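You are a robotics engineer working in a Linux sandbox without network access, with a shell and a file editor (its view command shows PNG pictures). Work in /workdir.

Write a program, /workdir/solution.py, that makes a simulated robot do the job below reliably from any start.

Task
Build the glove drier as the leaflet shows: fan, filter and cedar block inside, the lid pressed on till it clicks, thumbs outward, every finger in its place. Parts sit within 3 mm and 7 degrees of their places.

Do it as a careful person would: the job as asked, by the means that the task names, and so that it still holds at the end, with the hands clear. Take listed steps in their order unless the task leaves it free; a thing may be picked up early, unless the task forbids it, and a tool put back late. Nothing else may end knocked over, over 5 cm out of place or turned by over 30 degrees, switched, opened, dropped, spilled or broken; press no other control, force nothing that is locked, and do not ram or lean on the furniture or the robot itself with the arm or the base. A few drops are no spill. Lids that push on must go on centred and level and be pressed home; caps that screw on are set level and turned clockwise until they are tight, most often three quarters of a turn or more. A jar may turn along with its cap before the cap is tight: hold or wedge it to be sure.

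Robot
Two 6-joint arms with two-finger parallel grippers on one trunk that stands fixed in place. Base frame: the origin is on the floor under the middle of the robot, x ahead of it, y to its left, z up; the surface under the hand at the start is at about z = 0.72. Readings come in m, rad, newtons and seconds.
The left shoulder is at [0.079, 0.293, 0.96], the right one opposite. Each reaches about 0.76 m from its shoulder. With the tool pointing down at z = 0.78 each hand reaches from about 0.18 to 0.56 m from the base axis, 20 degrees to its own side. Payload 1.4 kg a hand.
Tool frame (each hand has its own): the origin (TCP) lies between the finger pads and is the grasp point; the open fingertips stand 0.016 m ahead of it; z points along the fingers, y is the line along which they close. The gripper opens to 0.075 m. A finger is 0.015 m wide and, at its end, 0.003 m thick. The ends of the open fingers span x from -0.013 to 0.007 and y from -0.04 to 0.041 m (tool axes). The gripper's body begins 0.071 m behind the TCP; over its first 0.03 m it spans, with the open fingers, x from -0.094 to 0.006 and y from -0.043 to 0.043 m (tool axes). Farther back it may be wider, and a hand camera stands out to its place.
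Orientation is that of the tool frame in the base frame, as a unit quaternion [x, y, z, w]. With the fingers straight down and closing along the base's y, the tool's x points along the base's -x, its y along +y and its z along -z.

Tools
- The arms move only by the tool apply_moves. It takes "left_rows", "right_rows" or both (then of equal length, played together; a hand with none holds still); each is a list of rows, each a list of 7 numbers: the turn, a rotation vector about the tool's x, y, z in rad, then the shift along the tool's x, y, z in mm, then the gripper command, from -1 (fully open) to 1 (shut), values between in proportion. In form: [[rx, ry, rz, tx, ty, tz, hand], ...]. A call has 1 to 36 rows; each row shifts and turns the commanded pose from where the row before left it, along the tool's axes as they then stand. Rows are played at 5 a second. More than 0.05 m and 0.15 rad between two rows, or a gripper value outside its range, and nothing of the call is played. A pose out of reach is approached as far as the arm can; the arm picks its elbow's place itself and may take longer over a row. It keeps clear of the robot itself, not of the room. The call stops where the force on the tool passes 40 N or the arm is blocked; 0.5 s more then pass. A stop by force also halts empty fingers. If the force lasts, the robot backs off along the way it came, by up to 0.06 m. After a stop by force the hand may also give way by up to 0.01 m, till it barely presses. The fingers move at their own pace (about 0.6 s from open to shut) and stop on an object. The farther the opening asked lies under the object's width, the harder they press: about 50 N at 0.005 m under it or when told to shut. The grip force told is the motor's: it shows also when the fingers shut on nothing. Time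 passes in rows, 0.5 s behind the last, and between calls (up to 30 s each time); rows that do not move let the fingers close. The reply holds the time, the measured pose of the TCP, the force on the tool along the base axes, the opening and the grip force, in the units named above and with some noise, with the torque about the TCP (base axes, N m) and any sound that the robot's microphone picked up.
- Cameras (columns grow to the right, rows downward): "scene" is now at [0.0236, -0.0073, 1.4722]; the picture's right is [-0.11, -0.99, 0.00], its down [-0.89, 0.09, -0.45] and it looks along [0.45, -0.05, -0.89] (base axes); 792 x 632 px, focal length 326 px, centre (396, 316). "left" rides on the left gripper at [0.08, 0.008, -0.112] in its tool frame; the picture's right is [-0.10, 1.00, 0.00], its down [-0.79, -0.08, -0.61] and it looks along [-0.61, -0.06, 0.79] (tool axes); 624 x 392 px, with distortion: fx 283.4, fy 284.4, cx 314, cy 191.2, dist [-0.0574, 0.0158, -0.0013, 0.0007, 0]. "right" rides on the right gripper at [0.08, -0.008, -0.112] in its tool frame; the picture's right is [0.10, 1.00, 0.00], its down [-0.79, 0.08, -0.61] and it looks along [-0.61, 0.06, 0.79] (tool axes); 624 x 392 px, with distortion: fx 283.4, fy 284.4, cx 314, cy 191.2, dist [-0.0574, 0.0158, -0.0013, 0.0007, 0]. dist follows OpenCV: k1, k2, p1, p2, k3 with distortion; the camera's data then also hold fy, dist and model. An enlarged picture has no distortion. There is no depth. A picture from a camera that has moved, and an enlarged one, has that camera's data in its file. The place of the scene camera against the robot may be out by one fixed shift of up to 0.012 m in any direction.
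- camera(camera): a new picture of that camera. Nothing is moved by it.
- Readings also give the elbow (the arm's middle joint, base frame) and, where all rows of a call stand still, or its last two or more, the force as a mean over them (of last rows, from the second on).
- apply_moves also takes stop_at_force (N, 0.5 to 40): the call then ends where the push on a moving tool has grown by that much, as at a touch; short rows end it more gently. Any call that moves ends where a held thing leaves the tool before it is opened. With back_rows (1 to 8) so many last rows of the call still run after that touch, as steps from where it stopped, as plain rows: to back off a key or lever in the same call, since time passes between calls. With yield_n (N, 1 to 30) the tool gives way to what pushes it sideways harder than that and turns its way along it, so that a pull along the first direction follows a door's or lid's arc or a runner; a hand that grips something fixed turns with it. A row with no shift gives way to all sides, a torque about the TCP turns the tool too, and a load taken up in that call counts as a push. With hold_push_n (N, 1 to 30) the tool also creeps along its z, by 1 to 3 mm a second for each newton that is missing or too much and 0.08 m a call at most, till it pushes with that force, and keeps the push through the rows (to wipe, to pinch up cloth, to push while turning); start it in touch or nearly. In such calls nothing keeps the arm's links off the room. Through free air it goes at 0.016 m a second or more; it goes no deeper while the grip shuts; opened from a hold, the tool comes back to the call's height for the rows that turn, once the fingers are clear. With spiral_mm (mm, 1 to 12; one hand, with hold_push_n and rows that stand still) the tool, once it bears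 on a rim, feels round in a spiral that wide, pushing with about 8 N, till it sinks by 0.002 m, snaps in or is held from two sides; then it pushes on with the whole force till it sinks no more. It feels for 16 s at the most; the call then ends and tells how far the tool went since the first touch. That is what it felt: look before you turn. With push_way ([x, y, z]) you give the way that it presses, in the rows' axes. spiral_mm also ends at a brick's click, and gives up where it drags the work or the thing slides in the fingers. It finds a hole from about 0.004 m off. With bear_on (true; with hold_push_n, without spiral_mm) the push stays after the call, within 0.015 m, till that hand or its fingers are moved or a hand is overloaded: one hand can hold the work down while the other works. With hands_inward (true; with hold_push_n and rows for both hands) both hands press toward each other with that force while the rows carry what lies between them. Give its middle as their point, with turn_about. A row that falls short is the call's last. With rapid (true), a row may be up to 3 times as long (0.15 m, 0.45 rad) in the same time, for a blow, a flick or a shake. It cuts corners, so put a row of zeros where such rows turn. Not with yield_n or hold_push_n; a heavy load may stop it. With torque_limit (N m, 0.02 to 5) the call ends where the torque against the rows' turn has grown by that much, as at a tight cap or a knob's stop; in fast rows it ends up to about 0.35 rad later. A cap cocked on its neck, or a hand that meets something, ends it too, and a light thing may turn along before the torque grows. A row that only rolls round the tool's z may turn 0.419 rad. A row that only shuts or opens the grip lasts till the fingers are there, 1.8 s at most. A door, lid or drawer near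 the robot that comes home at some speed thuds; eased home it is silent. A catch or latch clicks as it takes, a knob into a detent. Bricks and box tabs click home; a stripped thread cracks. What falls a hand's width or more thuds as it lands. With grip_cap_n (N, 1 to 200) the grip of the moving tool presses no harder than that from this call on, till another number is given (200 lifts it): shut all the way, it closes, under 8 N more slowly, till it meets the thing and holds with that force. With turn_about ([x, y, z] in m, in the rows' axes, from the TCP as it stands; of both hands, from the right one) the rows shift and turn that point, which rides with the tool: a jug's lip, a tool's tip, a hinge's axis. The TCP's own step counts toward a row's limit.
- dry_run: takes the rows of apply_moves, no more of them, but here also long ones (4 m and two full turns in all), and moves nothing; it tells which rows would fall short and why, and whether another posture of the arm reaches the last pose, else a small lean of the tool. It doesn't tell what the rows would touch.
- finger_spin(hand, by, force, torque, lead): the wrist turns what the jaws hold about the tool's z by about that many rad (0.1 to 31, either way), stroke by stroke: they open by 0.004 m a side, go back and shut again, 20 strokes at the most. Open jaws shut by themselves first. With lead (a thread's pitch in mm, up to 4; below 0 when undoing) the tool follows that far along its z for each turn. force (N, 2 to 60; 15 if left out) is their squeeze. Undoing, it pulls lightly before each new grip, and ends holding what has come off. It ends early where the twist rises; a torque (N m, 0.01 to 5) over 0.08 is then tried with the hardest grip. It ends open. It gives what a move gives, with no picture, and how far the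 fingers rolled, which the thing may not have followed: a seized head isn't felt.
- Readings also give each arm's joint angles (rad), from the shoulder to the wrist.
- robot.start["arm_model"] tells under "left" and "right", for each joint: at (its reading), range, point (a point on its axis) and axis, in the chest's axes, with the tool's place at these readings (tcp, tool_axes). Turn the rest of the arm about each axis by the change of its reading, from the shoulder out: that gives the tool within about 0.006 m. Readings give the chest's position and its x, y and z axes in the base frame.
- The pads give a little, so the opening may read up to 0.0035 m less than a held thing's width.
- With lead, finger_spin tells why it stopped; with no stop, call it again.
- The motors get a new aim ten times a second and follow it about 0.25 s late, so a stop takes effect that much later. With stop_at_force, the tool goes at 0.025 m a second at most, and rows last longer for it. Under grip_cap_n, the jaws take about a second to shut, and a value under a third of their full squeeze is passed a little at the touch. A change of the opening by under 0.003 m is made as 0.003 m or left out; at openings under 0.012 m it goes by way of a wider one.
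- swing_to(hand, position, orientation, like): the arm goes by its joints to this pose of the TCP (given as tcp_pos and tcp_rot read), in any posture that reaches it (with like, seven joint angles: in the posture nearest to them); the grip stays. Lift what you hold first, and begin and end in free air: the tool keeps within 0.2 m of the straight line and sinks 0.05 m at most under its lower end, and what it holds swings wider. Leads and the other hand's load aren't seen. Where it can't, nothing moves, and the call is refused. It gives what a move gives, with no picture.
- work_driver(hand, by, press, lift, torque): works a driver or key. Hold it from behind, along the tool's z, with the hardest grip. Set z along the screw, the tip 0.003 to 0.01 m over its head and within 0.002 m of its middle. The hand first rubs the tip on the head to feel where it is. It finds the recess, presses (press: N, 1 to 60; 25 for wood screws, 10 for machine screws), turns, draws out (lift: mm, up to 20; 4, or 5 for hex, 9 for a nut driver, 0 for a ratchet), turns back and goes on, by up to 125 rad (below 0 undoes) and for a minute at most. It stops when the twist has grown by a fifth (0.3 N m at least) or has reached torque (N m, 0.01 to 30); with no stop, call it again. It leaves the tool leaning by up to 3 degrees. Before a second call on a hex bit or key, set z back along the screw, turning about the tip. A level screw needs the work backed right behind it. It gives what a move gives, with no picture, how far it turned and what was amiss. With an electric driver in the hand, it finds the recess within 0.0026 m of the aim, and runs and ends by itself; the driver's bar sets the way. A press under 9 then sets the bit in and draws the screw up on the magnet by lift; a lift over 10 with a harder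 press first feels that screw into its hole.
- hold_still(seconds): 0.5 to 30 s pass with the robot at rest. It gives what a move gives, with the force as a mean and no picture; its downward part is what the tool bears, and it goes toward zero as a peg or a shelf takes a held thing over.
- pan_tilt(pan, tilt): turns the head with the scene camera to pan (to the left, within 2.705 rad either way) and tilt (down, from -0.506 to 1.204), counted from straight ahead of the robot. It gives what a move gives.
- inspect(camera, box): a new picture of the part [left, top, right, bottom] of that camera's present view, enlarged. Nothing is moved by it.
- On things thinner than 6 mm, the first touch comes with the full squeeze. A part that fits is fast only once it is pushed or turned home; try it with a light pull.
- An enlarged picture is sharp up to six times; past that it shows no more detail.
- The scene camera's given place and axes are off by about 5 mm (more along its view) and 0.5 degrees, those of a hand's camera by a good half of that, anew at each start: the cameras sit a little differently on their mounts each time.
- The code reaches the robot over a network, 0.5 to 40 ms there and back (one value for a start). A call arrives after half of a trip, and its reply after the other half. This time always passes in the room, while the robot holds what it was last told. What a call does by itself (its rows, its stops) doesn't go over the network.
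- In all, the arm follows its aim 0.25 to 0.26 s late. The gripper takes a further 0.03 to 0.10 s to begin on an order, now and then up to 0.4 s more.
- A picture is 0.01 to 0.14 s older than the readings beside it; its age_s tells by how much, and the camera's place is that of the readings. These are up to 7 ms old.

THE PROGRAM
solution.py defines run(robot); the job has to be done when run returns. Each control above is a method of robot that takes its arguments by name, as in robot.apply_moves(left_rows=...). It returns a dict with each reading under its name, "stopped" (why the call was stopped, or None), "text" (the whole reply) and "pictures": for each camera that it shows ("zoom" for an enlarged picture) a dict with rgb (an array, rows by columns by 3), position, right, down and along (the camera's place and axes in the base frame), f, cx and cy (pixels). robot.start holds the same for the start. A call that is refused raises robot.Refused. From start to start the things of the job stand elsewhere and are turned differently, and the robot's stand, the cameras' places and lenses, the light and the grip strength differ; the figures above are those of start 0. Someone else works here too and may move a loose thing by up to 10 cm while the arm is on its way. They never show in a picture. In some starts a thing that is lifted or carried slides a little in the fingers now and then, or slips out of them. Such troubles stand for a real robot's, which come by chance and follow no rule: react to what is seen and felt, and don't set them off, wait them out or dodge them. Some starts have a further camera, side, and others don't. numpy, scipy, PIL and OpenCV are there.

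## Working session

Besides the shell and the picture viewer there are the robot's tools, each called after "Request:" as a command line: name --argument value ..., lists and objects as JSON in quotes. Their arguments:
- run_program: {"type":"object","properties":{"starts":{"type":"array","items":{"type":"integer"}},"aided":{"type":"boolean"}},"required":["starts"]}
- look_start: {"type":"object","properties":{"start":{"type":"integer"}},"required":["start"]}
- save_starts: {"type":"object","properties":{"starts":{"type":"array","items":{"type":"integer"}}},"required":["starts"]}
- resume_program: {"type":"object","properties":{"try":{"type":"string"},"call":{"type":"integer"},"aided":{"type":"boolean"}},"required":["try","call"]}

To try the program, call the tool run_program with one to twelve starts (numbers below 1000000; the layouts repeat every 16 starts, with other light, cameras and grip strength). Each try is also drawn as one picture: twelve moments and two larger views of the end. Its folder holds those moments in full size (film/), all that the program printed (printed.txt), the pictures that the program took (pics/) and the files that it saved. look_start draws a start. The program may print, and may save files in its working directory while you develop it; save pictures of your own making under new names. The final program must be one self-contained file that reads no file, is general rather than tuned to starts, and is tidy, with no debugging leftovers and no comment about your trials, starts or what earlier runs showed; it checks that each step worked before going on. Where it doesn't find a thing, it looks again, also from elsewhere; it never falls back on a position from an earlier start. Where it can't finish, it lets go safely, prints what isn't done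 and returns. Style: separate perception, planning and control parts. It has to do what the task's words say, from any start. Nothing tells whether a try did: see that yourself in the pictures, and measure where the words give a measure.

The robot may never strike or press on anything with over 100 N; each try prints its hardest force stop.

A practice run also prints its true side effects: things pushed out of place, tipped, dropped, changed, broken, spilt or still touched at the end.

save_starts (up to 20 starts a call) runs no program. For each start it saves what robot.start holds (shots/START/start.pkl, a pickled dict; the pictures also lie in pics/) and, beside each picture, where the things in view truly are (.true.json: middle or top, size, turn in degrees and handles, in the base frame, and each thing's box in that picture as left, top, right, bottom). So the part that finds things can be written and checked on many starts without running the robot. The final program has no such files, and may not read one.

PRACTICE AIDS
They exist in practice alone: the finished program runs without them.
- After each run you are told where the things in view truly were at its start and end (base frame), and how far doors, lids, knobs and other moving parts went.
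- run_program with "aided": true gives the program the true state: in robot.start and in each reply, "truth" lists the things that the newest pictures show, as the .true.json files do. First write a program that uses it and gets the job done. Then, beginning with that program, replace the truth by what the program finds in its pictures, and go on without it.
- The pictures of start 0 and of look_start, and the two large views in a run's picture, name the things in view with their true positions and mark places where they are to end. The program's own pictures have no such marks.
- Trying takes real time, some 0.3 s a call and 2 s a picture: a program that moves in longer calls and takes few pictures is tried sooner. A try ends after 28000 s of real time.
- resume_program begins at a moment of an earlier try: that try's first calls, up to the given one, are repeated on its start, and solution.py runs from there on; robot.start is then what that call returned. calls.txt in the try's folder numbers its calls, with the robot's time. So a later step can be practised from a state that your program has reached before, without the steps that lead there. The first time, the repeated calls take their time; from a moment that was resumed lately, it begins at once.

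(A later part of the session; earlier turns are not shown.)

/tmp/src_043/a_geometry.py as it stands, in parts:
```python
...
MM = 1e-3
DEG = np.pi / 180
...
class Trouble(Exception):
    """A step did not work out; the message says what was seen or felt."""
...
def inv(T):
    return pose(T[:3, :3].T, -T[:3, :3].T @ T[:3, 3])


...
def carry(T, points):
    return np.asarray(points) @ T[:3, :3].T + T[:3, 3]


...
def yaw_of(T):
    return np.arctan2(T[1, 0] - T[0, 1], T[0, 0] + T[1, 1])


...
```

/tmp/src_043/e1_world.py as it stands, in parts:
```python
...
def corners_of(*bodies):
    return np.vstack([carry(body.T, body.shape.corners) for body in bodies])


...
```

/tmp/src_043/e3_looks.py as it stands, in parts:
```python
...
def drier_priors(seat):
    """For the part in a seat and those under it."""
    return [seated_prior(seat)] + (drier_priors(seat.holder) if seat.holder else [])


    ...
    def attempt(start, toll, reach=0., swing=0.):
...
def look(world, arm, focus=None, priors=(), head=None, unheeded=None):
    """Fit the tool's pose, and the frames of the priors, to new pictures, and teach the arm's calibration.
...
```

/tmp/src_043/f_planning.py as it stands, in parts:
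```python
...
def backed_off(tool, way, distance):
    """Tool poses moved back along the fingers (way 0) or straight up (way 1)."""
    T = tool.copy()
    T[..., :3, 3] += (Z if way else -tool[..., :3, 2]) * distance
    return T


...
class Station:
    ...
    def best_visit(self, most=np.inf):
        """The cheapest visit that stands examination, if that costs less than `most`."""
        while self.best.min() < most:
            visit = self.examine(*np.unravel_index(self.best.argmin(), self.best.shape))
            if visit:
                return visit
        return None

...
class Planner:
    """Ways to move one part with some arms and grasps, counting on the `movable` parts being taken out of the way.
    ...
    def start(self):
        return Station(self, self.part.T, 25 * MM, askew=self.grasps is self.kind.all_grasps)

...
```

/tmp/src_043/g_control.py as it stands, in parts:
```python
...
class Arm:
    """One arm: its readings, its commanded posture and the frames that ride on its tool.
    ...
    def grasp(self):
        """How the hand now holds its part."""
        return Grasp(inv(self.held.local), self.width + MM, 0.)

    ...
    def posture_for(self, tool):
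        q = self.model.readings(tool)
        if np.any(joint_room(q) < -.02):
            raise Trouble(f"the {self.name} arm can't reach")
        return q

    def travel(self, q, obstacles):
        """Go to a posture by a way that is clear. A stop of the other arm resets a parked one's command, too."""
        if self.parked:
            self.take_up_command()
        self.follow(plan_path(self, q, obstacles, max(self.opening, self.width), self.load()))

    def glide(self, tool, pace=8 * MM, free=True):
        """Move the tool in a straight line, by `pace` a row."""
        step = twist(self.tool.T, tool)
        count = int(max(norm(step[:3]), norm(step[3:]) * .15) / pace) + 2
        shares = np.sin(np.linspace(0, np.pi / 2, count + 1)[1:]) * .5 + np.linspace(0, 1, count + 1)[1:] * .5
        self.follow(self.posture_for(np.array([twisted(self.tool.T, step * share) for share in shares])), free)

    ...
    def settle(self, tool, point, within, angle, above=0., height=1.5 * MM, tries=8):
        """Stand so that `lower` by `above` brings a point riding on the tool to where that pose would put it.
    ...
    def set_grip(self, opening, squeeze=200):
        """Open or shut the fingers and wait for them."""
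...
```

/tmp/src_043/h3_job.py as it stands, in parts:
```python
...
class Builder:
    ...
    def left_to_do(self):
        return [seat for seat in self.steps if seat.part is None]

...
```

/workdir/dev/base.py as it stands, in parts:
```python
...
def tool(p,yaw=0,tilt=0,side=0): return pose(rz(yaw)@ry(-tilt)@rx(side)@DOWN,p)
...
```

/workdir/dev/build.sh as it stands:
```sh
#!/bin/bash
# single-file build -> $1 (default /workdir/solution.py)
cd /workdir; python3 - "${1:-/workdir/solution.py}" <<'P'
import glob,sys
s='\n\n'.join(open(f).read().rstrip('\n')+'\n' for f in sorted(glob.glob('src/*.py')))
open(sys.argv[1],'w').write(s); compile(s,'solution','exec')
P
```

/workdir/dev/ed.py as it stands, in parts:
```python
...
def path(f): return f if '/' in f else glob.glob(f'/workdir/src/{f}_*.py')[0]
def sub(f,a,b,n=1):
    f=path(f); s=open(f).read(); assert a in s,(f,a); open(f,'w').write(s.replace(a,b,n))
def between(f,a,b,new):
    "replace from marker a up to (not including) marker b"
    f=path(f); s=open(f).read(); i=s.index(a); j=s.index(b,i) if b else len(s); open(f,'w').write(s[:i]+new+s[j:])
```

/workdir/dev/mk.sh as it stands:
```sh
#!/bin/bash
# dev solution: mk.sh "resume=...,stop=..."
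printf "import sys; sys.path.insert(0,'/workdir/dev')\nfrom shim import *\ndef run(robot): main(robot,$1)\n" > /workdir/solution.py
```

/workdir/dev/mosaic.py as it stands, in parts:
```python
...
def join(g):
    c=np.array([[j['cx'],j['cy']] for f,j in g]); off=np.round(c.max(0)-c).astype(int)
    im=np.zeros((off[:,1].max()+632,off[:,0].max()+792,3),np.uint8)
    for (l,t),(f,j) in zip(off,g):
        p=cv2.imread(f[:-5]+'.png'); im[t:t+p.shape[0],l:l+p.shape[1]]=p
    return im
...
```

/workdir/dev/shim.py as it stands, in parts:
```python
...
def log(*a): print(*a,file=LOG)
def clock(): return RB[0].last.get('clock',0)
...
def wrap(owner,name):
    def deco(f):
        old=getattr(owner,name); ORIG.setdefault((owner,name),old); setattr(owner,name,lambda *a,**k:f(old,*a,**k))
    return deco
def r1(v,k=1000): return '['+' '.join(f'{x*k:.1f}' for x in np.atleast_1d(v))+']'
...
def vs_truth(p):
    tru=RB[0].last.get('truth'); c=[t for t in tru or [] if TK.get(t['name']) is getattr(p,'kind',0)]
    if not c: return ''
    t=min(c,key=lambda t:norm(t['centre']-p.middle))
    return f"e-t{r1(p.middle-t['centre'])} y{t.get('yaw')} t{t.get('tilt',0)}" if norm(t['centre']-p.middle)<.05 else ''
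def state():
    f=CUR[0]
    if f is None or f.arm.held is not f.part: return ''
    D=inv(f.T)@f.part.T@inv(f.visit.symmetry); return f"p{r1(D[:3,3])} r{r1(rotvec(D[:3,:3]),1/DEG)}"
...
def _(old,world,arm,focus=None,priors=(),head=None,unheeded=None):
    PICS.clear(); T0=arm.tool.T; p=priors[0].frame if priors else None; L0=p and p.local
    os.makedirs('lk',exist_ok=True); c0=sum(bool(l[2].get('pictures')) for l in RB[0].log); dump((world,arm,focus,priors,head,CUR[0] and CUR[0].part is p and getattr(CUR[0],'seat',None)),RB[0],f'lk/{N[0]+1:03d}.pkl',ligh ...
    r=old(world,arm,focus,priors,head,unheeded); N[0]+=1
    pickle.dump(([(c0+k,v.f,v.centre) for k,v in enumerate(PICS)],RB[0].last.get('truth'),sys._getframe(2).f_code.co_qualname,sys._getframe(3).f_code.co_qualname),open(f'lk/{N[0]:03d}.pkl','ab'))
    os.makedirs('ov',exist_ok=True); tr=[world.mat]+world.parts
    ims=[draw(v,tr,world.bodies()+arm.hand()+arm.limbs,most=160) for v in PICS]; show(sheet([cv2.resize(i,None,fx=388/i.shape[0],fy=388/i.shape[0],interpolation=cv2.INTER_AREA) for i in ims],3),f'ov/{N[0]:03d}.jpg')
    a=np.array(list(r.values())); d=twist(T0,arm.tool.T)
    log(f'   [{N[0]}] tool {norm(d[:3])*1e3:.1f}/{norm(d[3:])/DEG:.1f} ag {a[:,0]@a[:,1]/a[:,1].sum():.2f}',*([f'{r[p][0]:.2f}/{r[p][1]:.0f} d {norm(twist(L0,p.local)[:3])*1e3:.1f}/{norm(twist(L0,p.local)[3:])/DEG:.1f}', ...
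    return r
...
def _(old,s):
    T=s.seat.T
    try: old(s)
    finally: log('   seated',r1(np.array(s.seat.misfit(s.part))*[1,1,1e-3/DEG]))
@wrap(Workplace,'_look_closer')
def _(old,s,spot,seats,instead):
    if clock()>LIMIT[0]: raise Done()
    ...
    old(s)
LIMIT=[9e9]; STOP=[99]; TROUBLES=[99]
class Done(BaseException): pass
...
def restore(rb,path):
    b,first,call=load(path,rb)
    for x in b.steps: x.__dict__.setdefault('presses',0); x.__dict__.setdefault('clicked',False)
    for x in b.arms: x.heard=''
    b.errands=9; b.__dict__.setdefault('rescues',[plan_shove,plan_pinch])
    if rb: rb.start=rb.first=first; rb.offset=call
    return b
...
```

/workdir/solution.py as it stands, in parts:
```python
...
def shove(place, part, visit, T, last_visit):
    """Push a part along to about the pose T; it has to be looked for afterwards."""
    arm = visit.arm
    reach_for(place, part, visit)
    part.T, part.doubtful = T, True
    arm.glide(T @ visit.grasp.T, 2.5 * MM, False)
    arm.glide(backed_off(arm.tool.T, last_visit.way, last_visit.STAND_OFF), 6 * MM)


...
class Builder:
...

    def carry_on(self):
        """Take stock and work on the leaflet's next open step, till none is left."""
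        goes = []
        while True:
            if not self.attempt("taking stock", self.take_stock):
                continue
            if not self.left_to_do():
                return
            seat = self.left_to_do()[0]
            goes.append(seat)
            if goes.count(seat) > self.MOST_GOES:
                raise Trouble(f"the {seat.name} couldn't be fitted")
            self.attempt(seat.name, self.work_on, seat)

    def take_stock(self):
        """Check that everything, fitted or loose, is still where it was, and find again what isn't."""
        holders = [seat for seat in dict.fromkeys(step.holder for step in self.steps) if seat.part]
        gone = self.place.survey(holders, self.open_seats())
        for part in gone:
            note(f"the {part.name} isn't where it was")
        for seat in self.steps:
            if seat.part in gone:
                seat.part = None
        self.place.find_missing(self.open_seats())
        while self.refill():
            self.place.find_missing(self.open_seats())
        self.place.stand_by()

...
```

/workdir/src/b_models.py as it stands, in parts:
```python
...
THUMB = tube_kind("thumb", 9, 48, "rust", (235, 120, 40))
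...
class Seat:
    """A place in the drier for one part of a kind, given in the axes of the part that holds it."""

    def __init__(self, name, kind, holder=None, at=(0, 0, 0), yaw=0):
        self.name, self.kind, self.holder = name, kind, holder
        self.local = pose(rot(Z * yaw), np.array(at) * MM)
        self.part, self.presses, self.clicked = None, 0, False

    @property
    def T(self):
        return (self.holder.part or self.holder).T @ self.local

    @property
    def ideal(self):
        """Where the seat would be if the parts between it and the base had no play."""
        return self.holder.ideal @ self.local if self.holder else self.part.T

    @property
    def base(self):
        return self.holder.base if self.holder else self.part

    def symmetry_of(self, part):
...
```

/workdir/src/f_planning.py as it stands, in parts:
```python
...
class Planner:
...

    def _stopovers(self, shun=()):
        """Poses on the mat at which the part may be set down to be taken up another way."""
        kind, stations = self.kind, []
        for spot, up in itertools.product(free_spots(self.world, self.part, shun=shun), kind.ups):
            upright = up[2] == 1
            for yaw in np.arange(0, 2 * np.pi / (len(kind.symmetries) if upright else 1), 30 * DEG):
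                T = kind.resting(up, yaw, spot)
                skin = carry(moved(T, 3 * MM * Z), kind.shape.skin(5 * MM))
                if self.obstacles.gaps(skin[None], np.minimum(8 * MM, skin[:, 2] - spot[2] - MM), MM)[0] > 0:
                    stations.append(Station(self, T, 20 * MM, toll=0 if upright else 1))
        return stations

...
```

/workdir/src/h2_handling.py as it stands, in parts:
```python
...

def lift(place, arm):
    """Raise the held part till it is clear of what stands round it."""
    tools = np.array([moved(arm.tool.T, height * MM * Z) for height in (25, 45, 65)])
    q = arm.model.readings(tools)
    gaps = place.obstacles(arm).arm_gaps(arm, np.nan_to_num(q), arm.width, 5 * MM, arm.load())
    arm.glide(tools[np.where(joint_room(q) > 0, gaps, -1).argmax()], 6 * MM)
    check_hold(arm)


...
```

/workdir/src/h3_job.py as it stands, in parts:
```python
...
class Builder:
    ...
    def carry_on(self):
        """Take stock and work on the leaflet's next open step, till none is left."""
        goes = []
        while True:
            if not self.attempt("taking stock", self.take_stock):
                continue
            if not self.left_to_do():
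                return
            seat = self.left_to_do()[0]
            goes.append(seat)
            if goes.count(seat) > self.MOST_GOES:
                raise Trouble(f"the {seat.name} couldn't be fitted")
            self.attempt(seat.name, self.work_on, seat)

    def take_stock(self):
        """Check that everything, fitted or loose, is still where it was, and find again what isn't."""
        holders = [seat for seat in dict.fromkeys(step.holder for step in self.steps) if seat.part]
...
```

```bash
cd /workdir; sed -n 80,120p src/e3_looks.py; grep -n "def loose_prior" -A16 src/e1_world.py; grep -n "def in_the_way" -A8 src/e1_world.py; grep -n "def hangs_from" -B8 -A8 src/a_geometry.py; for s in 125 126 129 130 132 135 128; do echo $s $(tail -1 runs/039_start$s/ck.txt); done; cat dev/ed.py; head -20 dev/dv.py
```

```text
def look(world, arm, focus=None, priors=(), head=None, unheeded=None):
    """Fit the tool's pose, and the frames of the priors, to new pictures, and teach the arm's calibration.

    The points of `focus` are also seen enlarged, by the hand's camera and by the `head`. The edges of the `unheeded`
    part and of all in it are left out. Gives, for each other body, the share of its edges that were found and their number.
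    """
    free, wide = [prior.frame for prior in priors], arm.picture()
    scene = world.bodies() + arm.hand()
    traced = [world.mat] + [part for part in world.parts if part in free or not (part.doubtful or part.hangs_from(unheeded))]
    sights, priors = [(wide, traced, scene)], list(priors)
    if focus is not None:
        sights.append((arm.picture(focus), traced, scene))
    if head:
        sights.append((head.picture(focus), traced, scene + arm.limbs))
        priors.append(Prior(sights[-1][0].frame, .8 * MM, .02 * DEG))
    if arm.held in free:
        load = priors[free.index(arm.held)]
        refind_load(arm, sights, Obstacles(world.in_the_way(but=arm.held)), load.sigma[0])
        load.mean = arm.held.local @ load.handle
    spins = {part: part.local for part in free if part in world.parts}
    tool = Prior.from_covariance(arm.tool, arm.model.covariance())
    doubt = tool.sigma[3:].max() + tool.sigma[:3].max() / .25
    if doubt > .02:
        reach, eye = min(2.5 * doubt, .16), Prior(arm.tool, .01, doubt, arm.eye.T[:3, :3], arm.eye.local[:3, 3])
        search([(wide, [body for body in traced if body is not arm.held], scene)], eye,
               grid(0, 0, 0, (reach, .012), (reach, .012), (reach * .7, .03)), 3.)
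        fit(sights[:1], [tool], (6, 6, 5), 100)
    fit(sights[:1], [tool, *priors], (5, 3), 100)
    covariance = fit(sights, [tool, *priors], (5, 3, 2, 1.3), 160)
    for part, before in spins.items():
        part.keep_spin(before)
        if part.kind in TUBES and part is not arm.held:
            check_ends(part, sights[1:])
    found = np.array([Outline(*sight, 160).agreement(1.3 * np.sqrt(sight[0].f / wide.f)) for sight in sights[:2]])
    counts = found[..., 1].sum(0)
    shares = found.prod(-1).sum(0) / np.maximum(counts, 1)
    if shares @ counts > .5 * counts.sum():
        arm.model.learn(arm.tool.T, covariance[:6, :6])
    arm.tool.T = arm.model.pose(arm.q)
    return dict(zip(traced, zip(shares, counts)))
100:    def loose_prior(self, part, place=3 * MM, angle=4 * DEG):
101-        if self.lies_flat(part):
102-            return Prior(part, (place, place, .3 * MM), (.3 * DEG, .3 * DEG, angle))
103-        return Prior(part, (place, place, 1.5 * MM), angle)
104-
105-    def table_spots(self):
106-        """Points a little above the table, or above the drier where that stands, all over where parts may be."""
107-        spots = carry(self.mat.T, grid((.24, .03), (.57, .03), 0, 0, 0, 0)[:, :3] + (-.02, 0, 0))
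108-        spots[:, 2] = [self.floors(THUMB, spot)[-1] + 10 * MM for spot in spots]
109-        return spots[Obstacles(self.clutter + [self.trunk]).gaps(spots[:, None], 0., .01) > 0]
110-
111-    def in_work_area(self, point, margin=0.):
112-        x, y, _ = carry(inv(self.mat.T), point)
113-        return -.31 + margin < x < .24 and abs(y) < .6 - margin
114-
115-
116-class Head:
25:    def in_the_way(self, but=None):
26-        return [body for body in self.bodies() + self.clutter + [self.trunk] if body is not but]
27-
28-    def all_of(self, kind):
29-        return [part for part in self.parts if part.kind is kind]
30-
31-    def ground(self, points):
32-        """The height of the mat or the table under points."""
33-        local = carry(inv(self.mat.T), points)[..., :2]
248-    def middle(self):
249-        return carry(self.T, self.shape.centre)
250-
251-    def hang_from(self, parent):
252-        T = self.T
253-        self.parent = parent
254-        self.T = T
255-
256:    def hangs_from(self, other):
257-        return self is other or (self.parent is not None and self.parent.hangs_from(other))
258-
259-    def copy(self):
260-        """A free-standing snapshot of this frame."""
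261-        return Frame(self.T, None, self.shape, self.name)
125 18 1501
126 18 1139
129 18 1471
130 18 1252
132 18 1525
135 18 1534
128 18 1166
import glob
def path(f): return f if '/' in f else glob.glob(f'/workdir/src/{f}_*.py')[0]
def sub(f,a,b,n=1):
    f=path(f); s=open(f).read(); assert a in s,(f,a); open(f,'w').write(s.replace(a,b,n))
def between(f,a,b,new):
    "replace from marker a up to (not including) marker b"
    f=path(f); s=open(f).read(); i=s.index(a); j=s.index(b,i) if b else len(s); open(f,'w').write(s[:i]+new+s[j:])
# dev helper: exec the src modules into one namespace, plus drawing helpers
import glob,pickle,json,time,sys
sys.path.insert(0,'/workdir/dev')
import base as B
for _f in sorted(glob.glob('/workdir/src/*.py')): exec(compile(open(_f).read(),_f,'exec'))
np.set_printoptions(precision=4,suppress=True,linewidth=170)
show=B.show
def conv(v): return View(v.img,v.f,v.c,Frame(v.T.copy()))
def draw(view,bodies,scene,s=1,gamma=.75,most=400,img=None):
    im=(255*(view.image/255.)**gamma).astype(np.uint8) if img is None else img
    if s!=1 and img is None: im=cv2.resize(im,None,fx=s,fy=s,interpolation=cv2.INTER_CUBIC if s>1 else cv2.INTER_AREA)
    o=Outline(view,bodies,scene,most)
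    if len(o):
        _,off,cl=o.match(1.5)
        for p,a,c in zip(view.project(o.world()),off,cl):
            cv2.circle(im,tuple((((p+.5)*s-.5)*16).round().astype(int)),14,(0,255,0) if c>0 and abs(a)<1.5 else (255,0,0),-1,cv2.LINE_AA,4)
    return im
def sheet(ims,cols,w=None):
    H=max(i.shape[0] for i in ims); W=max(i.shape[1] for i in ims)
    ims=[np.pad(i,((0,H-i.shape[0]),(0,W-i.shape[1]),(0,0))) for i in ims]; ims+=[ims[0]*0]*(-len(ims)%cols)
```

```bash
cd /workdir; python3 - <<'P'
import sys; sys.path.insert(0,'dev')
from ed import *
sub('f','''    def _stopovers(self, shun=()):''','''    def across(self, axis):
        """The easiest visit to the part, if there is any, at which the fingers close about along one of its axes."""
        self.symmetries = self.symmetries[np.abs(self.symmetries[:, :3, 1] @ axis) > .8]
        return self.start().best_visit(10)

    def _stopovers(self, shun=()):''')
sub('h2','''def lift(place, arm):''','''def straighten(place, seat):
    """Turn a palm square in its play, by shutting the fingers gently on its thumb where that ought to stand."""
    thumb, visit = seat.part, Planner(place.world, seat.part, place.arms, THUMB.grasps).across(X)
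    if not visit:
        raise Trouble(f"no hand can get at the {seat.name}")
    arm, visit.arm.opening = visit.arm, visit.opening

    def tool_at(distance):
        return backed_off(seat.ideal @ visit.symmetry @ visit.grasp.T, visit.way, distance)

    def see():
        share, _ = look(place.world, arm, corners_of(thumb), drier_priors(seat.holder), place.head)[thumb]
        if share < .25:
            raise Trouble(f"the {seat.name} isn't seen where it was")

    place.travel(arm, arm.posture_for(tool_at(visit.STAND_OFF)))
    see()
    arm.glide(tool_at(28 * MM))
    arm.settle(tool_at(28 * MM), np.zeros(3), 2 * MM, 2 * DEG, height=5 * MM, tries=3)
    see()
    arm.glide(tool_at(1 * MM), 6 * MM)
    see()
    if arm.settle(tool_at(0), np.zeros(3), .6 * MM, 2 * DEG, height=3 * MM):
        arm.set_grip(0, 15)
        arm.set_grip(visit.opening)
    arm.glide(tool_at(visit.STAND_OFF), 6 * MM)


def lift(place, arm):''')
sub('h3','''            if not self.left_to_do():
                return
            seat = self.left_to_do()[0]
            goes.append(seat)
''','''            if not self.left_to_do():
                crooked = [seat for seat in self.steps if seat.kind is THUMB and seat.crooked and trims.count(seat) < 2]
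                if not crooked:
                    return
                trims.append(crooked[0])
                self.attempt("straightening", straighten, self.place, crooked[0])
                continue
            seat = self.left_to_do()[0]
            goes.append(seat)
''')
sub('h3','''        """Take stock and work on the leaflet's next open step, till none is left."""
        goes = []
''','''        """Take stock and work on the leaflet's next open step, till none is left and the hands stand square."""
        goes, trims = [], []
''')
sub('b','''    @property
    def base(self):''','''    @property
    def crooked(self):
        return abs(yaw_of(inv(self.ideal) @ self.T)) > 1.1 * DEG

    @property
    def base(self):''')
s=open('dev/shim.py').read()
s=s.replace('''LIMIT=[9e9]; STOP''','''def offs(seat):
    e=carry(inv(seat.ideal),seat.T[:3,3]); return f'{seat.name} off{r1(e)} yaw {yaw_of(inv(seat.ideal)@seat.T)/DEG:+.1f}'
def thumb_truth():
    tru=RB[0].last.get('truth') or []
    return ' '.join(f"{t['name'][:6]}{r1(t['centre'])}y{t.get('yaw')}" for t in tru if any(k in t['name'] for k in ('thumb','palm','base')))
SEAT=[None]
@wrap(dv,'straighten')
def _(old,place,seat):
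    log(f'== straighten t={clock():.0f}',offs(seat),thumb_truth()); SEAT[0]=seat
    try: old(place,seat)
    finally: SEAT[0]=None
@wrap(Arm,'set_grip')
def _(old,s,opening,*a):
    old(s,opening,*a)
    if SEAT[0]: log('   grip',r1(s.width),'tool off',r1(carry(inv(SEAT[0].ideal),s.tool.T[:3,3])),'y',r1(s.tool.T[:3,1],1),'z',r1(s.tool.T[:3,2],1),s.name,offs(SEAT[0]))
LIMIT=[9e9]; STOP''')
s=s.replace('''    try: old(s)
    finally:
        o=s.place.overview;''','''    try: old(s)
    finally:
        if k==18: log('   stock',*[offs(x) for x in s.steps if x.kind is THUMB and x.part],thumb_truth())
        o=s.place.overview;''')
s=s.replace('''state(),vs_truth(p)] if p else []))''','''state(),vs_truth(p)] if p else []),offs(SEAT[0]) if SEAT[0] else '')''')
open('dev/shim.py','w').write(s)
P
cat > /tmp/t4.py <<'P'
import sys; sys.path.insert(0,'/workdir/dev')
from shim import *
for run in sys.argv[1:]:
    b=restore(None,f'/workdir/runs/{run}/ck_18.pkl'); out=[]
    Arm.allows=lambda *a:True
    for seat in b.steps:
        if seat.kind is THUMB:
            t=time.time(); p=Planner(b.world,seat.part,b.arms,THUMB.grasps); p.symmetries=p.symmetries[np.abs(p.symmetries[:,:3,1]@X)>.8]; st=p.start(); v=st.best_visit(10)
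            if v: T=seat.ideal@v.symmetry@v.grasp.T; out.append(f'{v.arm.name[0]} c{st.best.min():.1f} y{r1(T[:3,1],1)} z{r1(T[:3,2],1)} op{v.opening*1e3:.0f} way{v.way} {time.time()-t:.0f}s')
            else: out.append('NONE')
    print(run,r1(b.foundation.part.T[:2,3]),*out,sep=' | ',flush=True)
P
timeout 550 python3 /tmp/t4.py $(cd runs; ls 039_*/ck_18.pkl | cut -d/ -f1)
```

```text
039_start125 | [420.4 1.3] | l c0.4 y[-1.0 0.0 -0.0] z[-0.0 -0.3 -1.0] op36 way0 1s | r c0.2 y[1.0 0.3 0.0] z[0.0 0.0 -1.0] op36 way0 1s
039_start126 | [418.7 -50.8] | l c0.5 y[-1.0 0.3 -0.0] z[-0.0 -0.1 -1.0] op36 way0 1s | r c0.3 y[1.0 0.3 0.0] z[0.0 -0.0 -1.0] op36 way0 1s
039_start127 | [476.6 4.7] | l c0.3 y[-1.0 0.0 -0.0] z[0.0 -0.3 -1.0] op36 way0 0s | r c0.4 y[1.0 -0.0 0.0] z[0.0 0.3 -1.0] op36 way0 1s
039_start128 | [468.5 3.2] | l c0.3 y[-1.0 0.0 -0.0] z[0.0 -0.3 -1.0] op36 way0 0s | r c0.3 y[1.0 -0.0 0.0] z[0.0 0.3 -1.0] op36 way0 0s
039_start129 | [418.8 -98.0] | l c0.8 y[-1.0 0.3 0.0] z[-0.0 -0.1 -1.0] op36 way0 1s | r c0.3 y[1.0 -0.0 -0.0] z[-0.0 0.3 -1.0] op36 way0 2s
039_start130 | [420.1 -49.0] | l c0.5 y[-1.0 0.0 -0.0] z[0.0 -0.3 -1.0] op36 way0 0s | r c0.3 y[1.0 -0.0 0.0] z[0.0 0.3 -1.0] op36 way0 1s
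039_start131 | [462.2 5.6] | l c0.4 y[-1.0 0.0 -0.0] z[-0.0 -0.3 -1.0] op36 way0 0s | r c0.4 y[1.0 -0.0 0.0] z[0.0 0.3 -1.0] op36 way0 0s
039_start132 | [420.4 -50.0] | l c0.4 y[-1.0 0.3 0.0] z[-0.0 -0.1 -1.0] op36 way0 1s | r c0.3 y[1.0 -0.0 -0.0] z[0.0 0.3 -1.0] op36 way0 1s
039_start133 | [421.2 50.8] | l c0.3 y[-1.0 0.0 -0.0] z[-0.0 -0.3 -1.0] op36 way0 1s | r c0.4 y[1.0 0.3 0.0] z[-0.0 0.1 -1.0] op36 way0 1s
039_start135 | [458.3 -11.7] | l c0.4 y[-1.0 0.0 0.0] z[-0.0 -0.3 -1.0] op36 way0 0s | r c0.5 y[1.0 -0.0 -0.0] z[-0.0 0.3 -1.0] op36 way0 1s
```

```bash
cd /workdir; dev/mk.sh "resume='039_start'+re.search(r'start(\\\\d+)',os.getcwd())[1]+'/ck_18.pkl'"; sed -i '1s/import sys/import sys,re,os/' solution.py; cat solution.py; ls runs | sed -n 1,400p | tr '\n' ' ' | cut -c1-3000
```

```text
import sys,re,os; sys.path.insert(0,'/workdir/dev')
from shim import *
def run(robot): main(robot,resume='039_start'+re.search(r'start(\d+)',os.getcwd())[1]+'/ck_18.pkl')
002_start0 003_start0 004_start0 004_start13 004_start3 005_start0 006_start0 007_start16 008_start0 009_start0 010_start0 011_start0 012_start0 013_start0 014_start0 015_start0 016_start0 017_start0 018_start0 019_start17 019_start19 019_start21 019_start23 019_start25 019_start26 020_start0 021_start0 022_start0 023_start0 024_start0 025_start0 026_start1 026_start2 027_start1 027_start2 027_start3 027_start4 028_start33 028_start35 028_start37 028_start38 028_start39 028_start40 028_start41 028_start42 028_start43 028_start44 028_start45 028_start47 029_start46 029_start48 029_start51 029_start60 030_start48 031_start54 031_start56 031_start62 031_start64 032_start65 032_start66 032_start67 032_start68 032_start69 032_start71 032_start73 032_start74 033_start76 033_start79 034_start80 034_start81 034_start82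 034_start87 035_start88 035_start89 035_start90 035_start91 036_start92 036_start93 036_start94 036_start95 036_start96 036_start97 036_start98 036_start99 037_start100 037_start101 037_start102 037_start103 037_start106 038_start108 038_start109 038_start110 038_start111 038_start113 038_start116 038_start117 038_start119 038_start120 038_start121 038_start122 038_start123 039_start119 039_start124 039_start125 039_start126 039_start127 039_start128 039_start129 039_start130 039_start131 039_start132 039_start133 039_start135 040_start124 041_start136 041_start137 041_start138 041_start139 041_start140 041_start141 041_start142 041_start143 041_start144 041_start145 041_start146 041_start147 042_start148 042_start149 042_start150 042_start151 042_start156 042_start164 042_start165 042_start166 042_start167 042_start172 042_start183 042_start188 043_start10004 043_start1004 043_start11013 043_start12008 043_start2007 043_start3007 043_start4003 043_start5014 043_start6011 043_start7008 043_start8001 043_start9010 
```

Request:
resume_program --try "039_start126" --call 1139 --aided true

```text
start 126: the program ran to its end; ended at 1321 s after 65 calls; force stops 0; side effects: none; picture: runs/044_start126/film.png
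truly, at the start (base frame, m): glove drier base middle [0.42, -0.05, 0.752], turned -90.0 degrees; fan wheel middle [0.299, 0.192, 0.741], turned -77.0 degrees; air filter middle [0.394, -0.483, 0.744], turned 179.0 degrees; cedar block middle [0.29, -0.374, 0.741], turned 169.0 degrees; wrist tube middle [0.524, 0.305, 0.758], turned 96.0 degrees; drier palm middle [0.219, 0.367, 0.768], turned -128.0 degrees; little finger tube middle [0.522, 0.128, 0.754], turned 53.0 degrees; medium finger tube middle [0.37, 0.378, 0.761], turned 85.0 degrees; long finger tube middle [0.475, 0.145, 0.766], turned -90.0 degrees; medium finger tube middle [0.516, 0.009, 0.761], turned -131.0 degrees; thumb tube middle [0.341, 0.32, 0.753], turned 169.0 degrees; wrist tube middle [0.207, -0.232, 0.758], turned -50.0 degrees; drier palm middle [0.378, -0.263, 0.768], turned -1.0 degrees; little finger tube middle [0.396, -0.373, 0.754], turned -173.0 degrees; medium finger tube middle [0.504, -0.114, 0.761], turned -25.0 degrees; long finger tube middle [0.475, -0.445, 0.766], turned -90.0 degrees
truly, at the end (base frame, m): glove drier base middle [0.419, -0.051, 0.752], turned -90.0 degrees; fan wheel middle [0.419, -0.051, 0.753], turned 14.0 degrees; air filter middle [0.42, -0.131, 0.752], turned -90.0 degrees; cedar block middle [0.418, 0.037, 0.749], turned 90.0 degrees; wrist tube middle [0.419, 0.021, 0.809], turned 89.0 degrees; drier palm middle [0.42, -0.137, 0.859], turned -90.0 degrees; little finger tube middle [0.419, -0.015, 0.907], turned 54.0 degrees; medium finger tube middle [0.419, 0.009, 0.914], turned 164.0 degrees; long finger tube middle [0.418, 0.033, 0.92], turned -121.0 degrees; medium finger tube middle [0.419, 0.057, 0.914], turned -85.0 degrees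; thumb tube middle [0.418, 0.085, 0.882], turned 78.0 degrees; wrist tube middle [0.42, -0.123, 0.809], turned -90.0 degrees; drier palm middle [0.419, 0.035, 0.859], turned 90.0 degrees; little finger tube middle [0.42, -0.087, 0.907], turned -127.0 degrees; medium finger tube middle [0.42, -0.111, 0.914], turned -24.0 degrees; long finger tube middle [0.42, -0.135, 0.92], turned 81.0 degrees
```

```bash
cd /workdir; cat runs/044_start126/log.txt; cat runs/044_start126/printed.txt; cat runs/044_start126/joints.txt | grep SETTLE; cat solution.py | head
```

```text
   stock left thumb off[2.0 0.2 -1.2] yaw -2.0 right thumb off[2.0 0.1 -1.1] yaw -1.7 glove [419.0 -51.0 752.0]y-90.0 drier [419.0 -137.0 859.0]y-91.0 thumb [420.0 85.0 882.0]y77.0 drier [419.0 34.0 859.0]y88.0
== straighten t=1263 left thumb off[2.0 0.2 -1.2] yaw -2.0 glove [419.0 -51.0 752.0]y-90.0 drier [419.0 -137.0 859.0]y-91.0 thumb [420.0 85.0 882.0]y77.0 drier [419.0 34.0 859.0]y88.0
   [1] tool 1.1/0.2 ag 0.85 0.67/168 d 0.1/0.5  e-t[-0.5 0.7 -1.3] y88.0 t0 left thumb off[1.7 0.3 -0.4] yaw -2.0
   [2] tool 0.2/0.0 ag 0.87 0.82/166 d 0.1/0.2  e-t[-0.6 0.6 -1.2] y88.0 t0 left thumb off[2.2 0.3 -0.4] yaw -2.1
   [3] tool 0.5/0.1 ag 0.79 0.89/168 d 0.2/0.4  e-t[-0.8 0.7 -0.9] y88.0 t0 left thumb off[2.4 0.4 -0.1] yaw -2.1
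   grip [17.5] tool off [-0.3 0.3 29.7] y [-1.0 0.2 -0.0] z [-0.0 -0.1 -1.0] left left thumb off[2.4 0.4 -0.1] yaw -2.1
   grip [36.5] tool off [-0.3 0.3 29.6] y [-1.0 0.3 -0.0] z [-0.0 -0.1 -1.0] left left thumb off[2.4 0.4 -0.1] yaw -2.1
   stock left thumb off[1.0 0.4 -0.0] yaw -0.3 right thumb off[0.7 0.2 -0.6] yaw -1.6 glove [419.0 -51.0 752.0]y-90.0 drier [419.0 -137.0 859.0]y-91.0 thumb [418.0 85.0 882.0]y78.0 drier [419.0 35.0 859.0]y90.0
== straighten t=1291 right thumb off[0.7 0.2 -0.6] yaw -1.6 glove [419.0 -51.0 752.0]y-90.0 drier [419.0 -137.0 859.0]y-91.0 thumb [418.0 85.0 882.0]y78.0 drier [419.0 35.0 859.0]y90.0
   [4] tool 0.9/0.1 ag 0.80 0.86/142 d 0.5/0.7  e-t[-1.0 0.7 0.1] y-91.0 t0 right thumb off[1.5 0.5 0.8] yaw -1.4
   [5] tool 0.4/0.1 ag 0.81 0.88/146 d 0.1/0.7  e-t[-1.1 0.7 0.1] y-91.0 t0 right thumb off[1.6 0.5 0.8] yaw -1.4
   [6] tool 0.3/0.0 ag 0.87 0.93/189 d 0.2/0.9  e-t[-1.4 0.8 0.2] y-91.0 t0 right thumb off[1.8 0.5 0.9] yaw -1.4
   grip [17.5] tool off [-0.4 0.2 29.5] y [1.0 0.3 -0.0] z [0.0 -0.0 -1.0] right right thumb off[1.8 0.5 0.9] yaw -1.4
   grip [36.5] tool off [-0.4 0.3 29.5] y [1.0 0.3 -0.0] z [0.0 -0.0 -1.0] right right thumb off[1.8 0.5 0.9] yaw -1.4
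   stock left thumb off[-0.2 0.6 -0.3] yaw -0.4 right thumb off[0.0 0.0 -1.0] yaw -0.0 glove [419.0 -51.0 752.0]y-90.0 drier [420.0 -137.0 859.0]y-90.0 thumb [418.0 85.0 882.0]y78.0 drier [419.0 35.0 859.0]y90.0
END t=1321 real 103 cpu 16 {'apply_moves': (21, 56), 'inspects': (24, 16), 'swing_to': (8, 12), 'inspectl': (6, 3), 'inspectr': (6, 3)}
1273 SETTLE l 1 n 0 q2 1.46 from    1    0    1 0.4 to    1    0    1 0.4 fr    8   22   12   11   13   11 bias    1   -3   -2   -1    1   -0
1276 SETTLE l 1 n 0 q2 1.53 from    1    0    2 0.3 to    1    0    2 0.3 fr    8   22   12   11   13   11 bias    1   -3   -2   -1    1   -0
1300 SETTLE r 1 n 0 q2 1.59 from   -0   -0   -0 0.1 to   -0   -0   -0 0.1 fr    6   22   12    9   12    9 bias    1   -3   -3   -1    0    2
1307 SETTLE r 1 n 4 q2 1.66 from   -0    1    1 0.3 to   -0   -0    0 0.6 fr    6   22   13    9   12    9 bias    1   -3   -3   -1    0    2
import sys,re,os; sys.path.insert(0,'/workdir/dev')
from shim import *
def run(robot): main(robot,resume='039_start'+re.search(r'start(\d+)',os.getcwd())[1]+'/ck_18.pkl')
```

View /workdir/runs/044_start126/film.png

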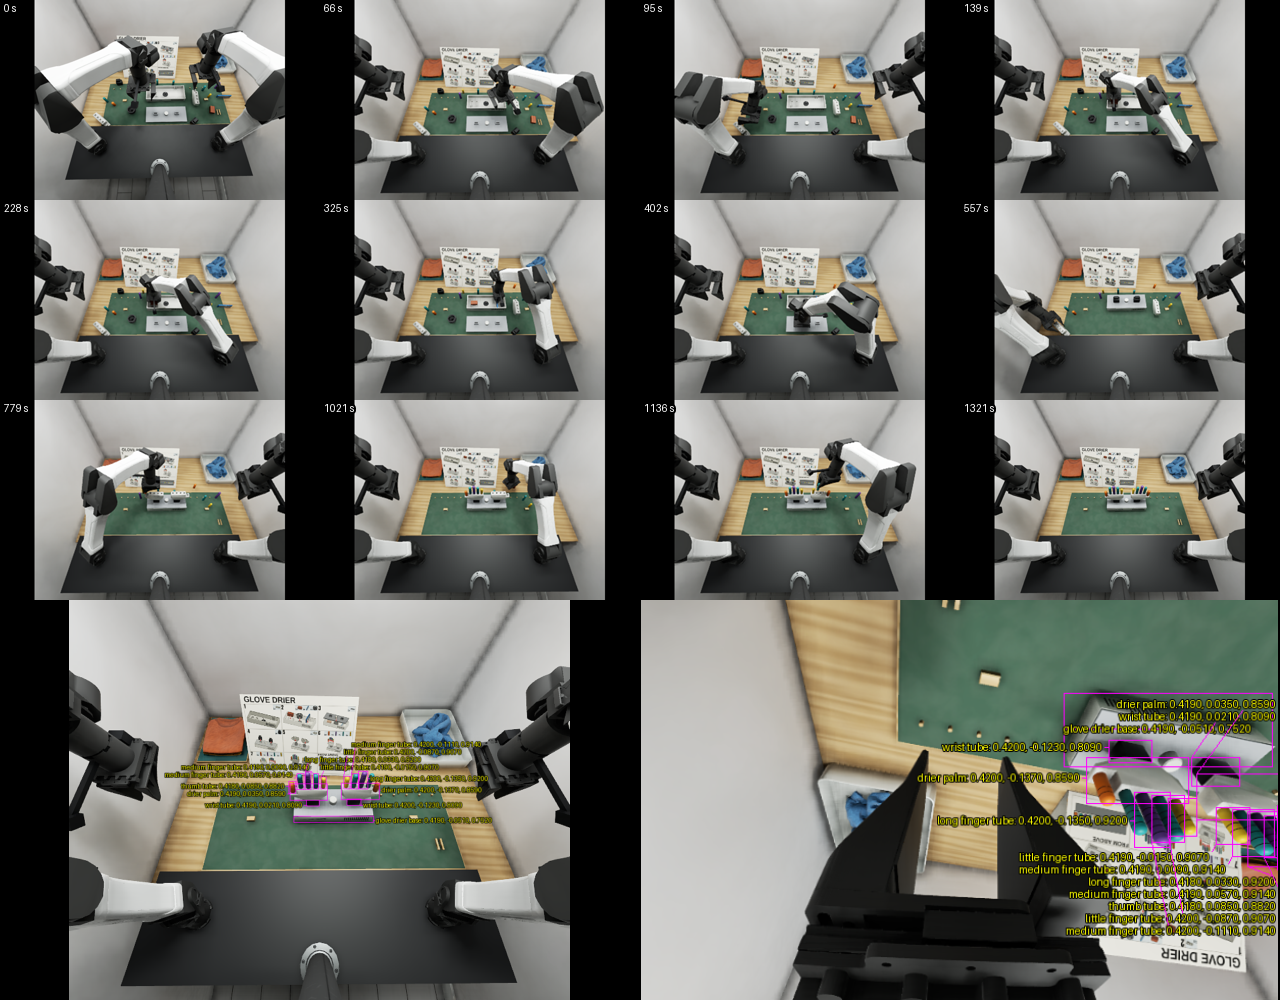

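```bash
cd /workdir; python3 - <<'P'
import sys; sys.path.insert(0,'dev')
from ed import *
between('h3','    def carry_on(self):','    def take_stock(self):','''    def carry_on(self):
        """Take stock and work on the leaflet's next open step, till none is left and the palms stand square."""
        goes, trims = [], []
        while True:
            if not self.attempt("taking stock", self.take_stock):
                continue
            if self.left_to_do():
                seat = self.left_to_do()[0]
                goes.append(seat)
                if goes.count(seat) > self.MOST_GOES:
                    raise Trouble(f"the {seat.name} couldn't be fitted")
                self.attempt(seat.name, self.work_on, seat)
            else:
                crooked = [seat for seat in self.steps if seat.kind is THUMB and seat.crooked and trims.count(seat) < 2]
                if not crooked:
                    return
                trims.append(crooked[0])
                self.attempt("straightening a palm", straighten, self.place, crooked[0])

''')
sub('h2','''    arm, visit.arm.opening = visit.arm, visit.opening
''','''    arm = visit.arm
    arm.opening = visit.opening
''')
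P
dev/build.sh; cp solution.py /tmp/solution_045.py; rm -rf /tmp/src_045; cp -r src /tmp/src_045; diff /tmp/solution_043.py solution.py; python3 -m pyflakes solution.py 2>/dev/null; awk 'length>134' solution.py | wc -l; python3 -c "import solution"; rm -rf __pycache__; df -h /workdir | tail -1
```

```text
530a531,539
>     def ideal(self):
>         """Where the seat would be if the parts between it and the base had no play."""
>         return self.holder.ideal @ self.local if self.holder else self.part.T
> 
>     @property
>     def crooked(self):
>         return abs(yaw_of(inv(self.ideal) @ self.T)) > 1.1 * DEG
> 
>     @property
2062a2072,2076
>     def across(self, axis):
>         """The easiest visit to the part, if there is any, at which the fingers close about along one of its axes."""
>         self.symmetries = self.symmetries[np.abs(self.symmetries[:, :3, 1] @ axis) > .8]
>         return self.start().best_visit(10)
> 
2778a2793,2821
> def straighten(place, seat):
>     """Turn a palm square in its play, by shutting the fingers gently on its thumb where that ought to stand."""
>     thumb, visit = seat.part, Planner(place.world, seat.part, place.arms, THUMB.grasps).across(X)
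>     if not visit:
>         raise Trouble(f"no hand can get at the {seat.name}")
>     arm = visit.arm
>     arm.opening = visit.opening
> 
>     def tool_at(distance):
>         return backed_off(seat.ideal @ visit.symmetry @ visit.grasp.T, visit.way, distance)
> 
>     def see():
>         share, _ = look(place.world, arm, corners_of(thumb), drier_priors(seat.holder), place.head)[thumb]
>         if share < .25:
>             raise Trouble(f"the {seat.name} isn't seen where it was")
> 
>     place.travel(arm, arm.posture_for(tool_at(visit.STAND_OFF)))
>     see()
>     arm.glide(tool_at(28 * MM))
>     arm.settle(tool_at(28 * MM), np.zeros(3), 2 * MM, 2 * DEG, height=5 * MM, tries=3)
>     see()
>     arm.glide(tool_at(1 * MM), 6 * MM)
>     see()
>     if arm.settle(tool_at(0), np.zeros(3), .6 * MM, 2 * DEG, height=3 * MM):
>         arm.set_grip(0, 15)
>         arm.set_grip(visit.opening)
>     arm.glide(tool_at(visit.STAND_OFF), 6 * MM)
> 
> 
3058,3059c3101,3102
<         """Take stock and work on the leaflet's next open step, till none is left."""
<         goes = []
---
>         """Take stock and work on the leaflet's next open step, till none is left and the palms stand square."""
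>         goes, trims = [], []
3063,3069c3106,3117
<             if not self.left_to_do():
<                 return
<             seat = self.left_to_do()[0]
<             goes.append(seat)
<             if goes.count(seat) > self.MOST_GOES:
<                 raise Trouble(f"the {seat.name} couldn't be fitted")
<             self.attempt(seat.name, self.work_on, seat)
---
>             if self.left_to_do():
>                 seat = self.left_to_do()[0]
>                 goes.append(seat)
>                 if goes.count(seat) > self.MOST_GOES:
>                     raise Trouble(f"the {seat.name} couldn't be fitted")
>                 self.attempt(seat.name, self.work_on, seat)
>             else:
>                 crooked = [seat for seat in self.steps if seat.kind is THUMB and seat.crooked and trims.count(seat) < 2]
>                 if not crooked:
>                     return
>                 trims.append(crooked[0])
>                 self.attempt("straightening a palm", straighten, self.place, crooked[0])
0
/dev/vda        252G   51G   31G  63% /
```

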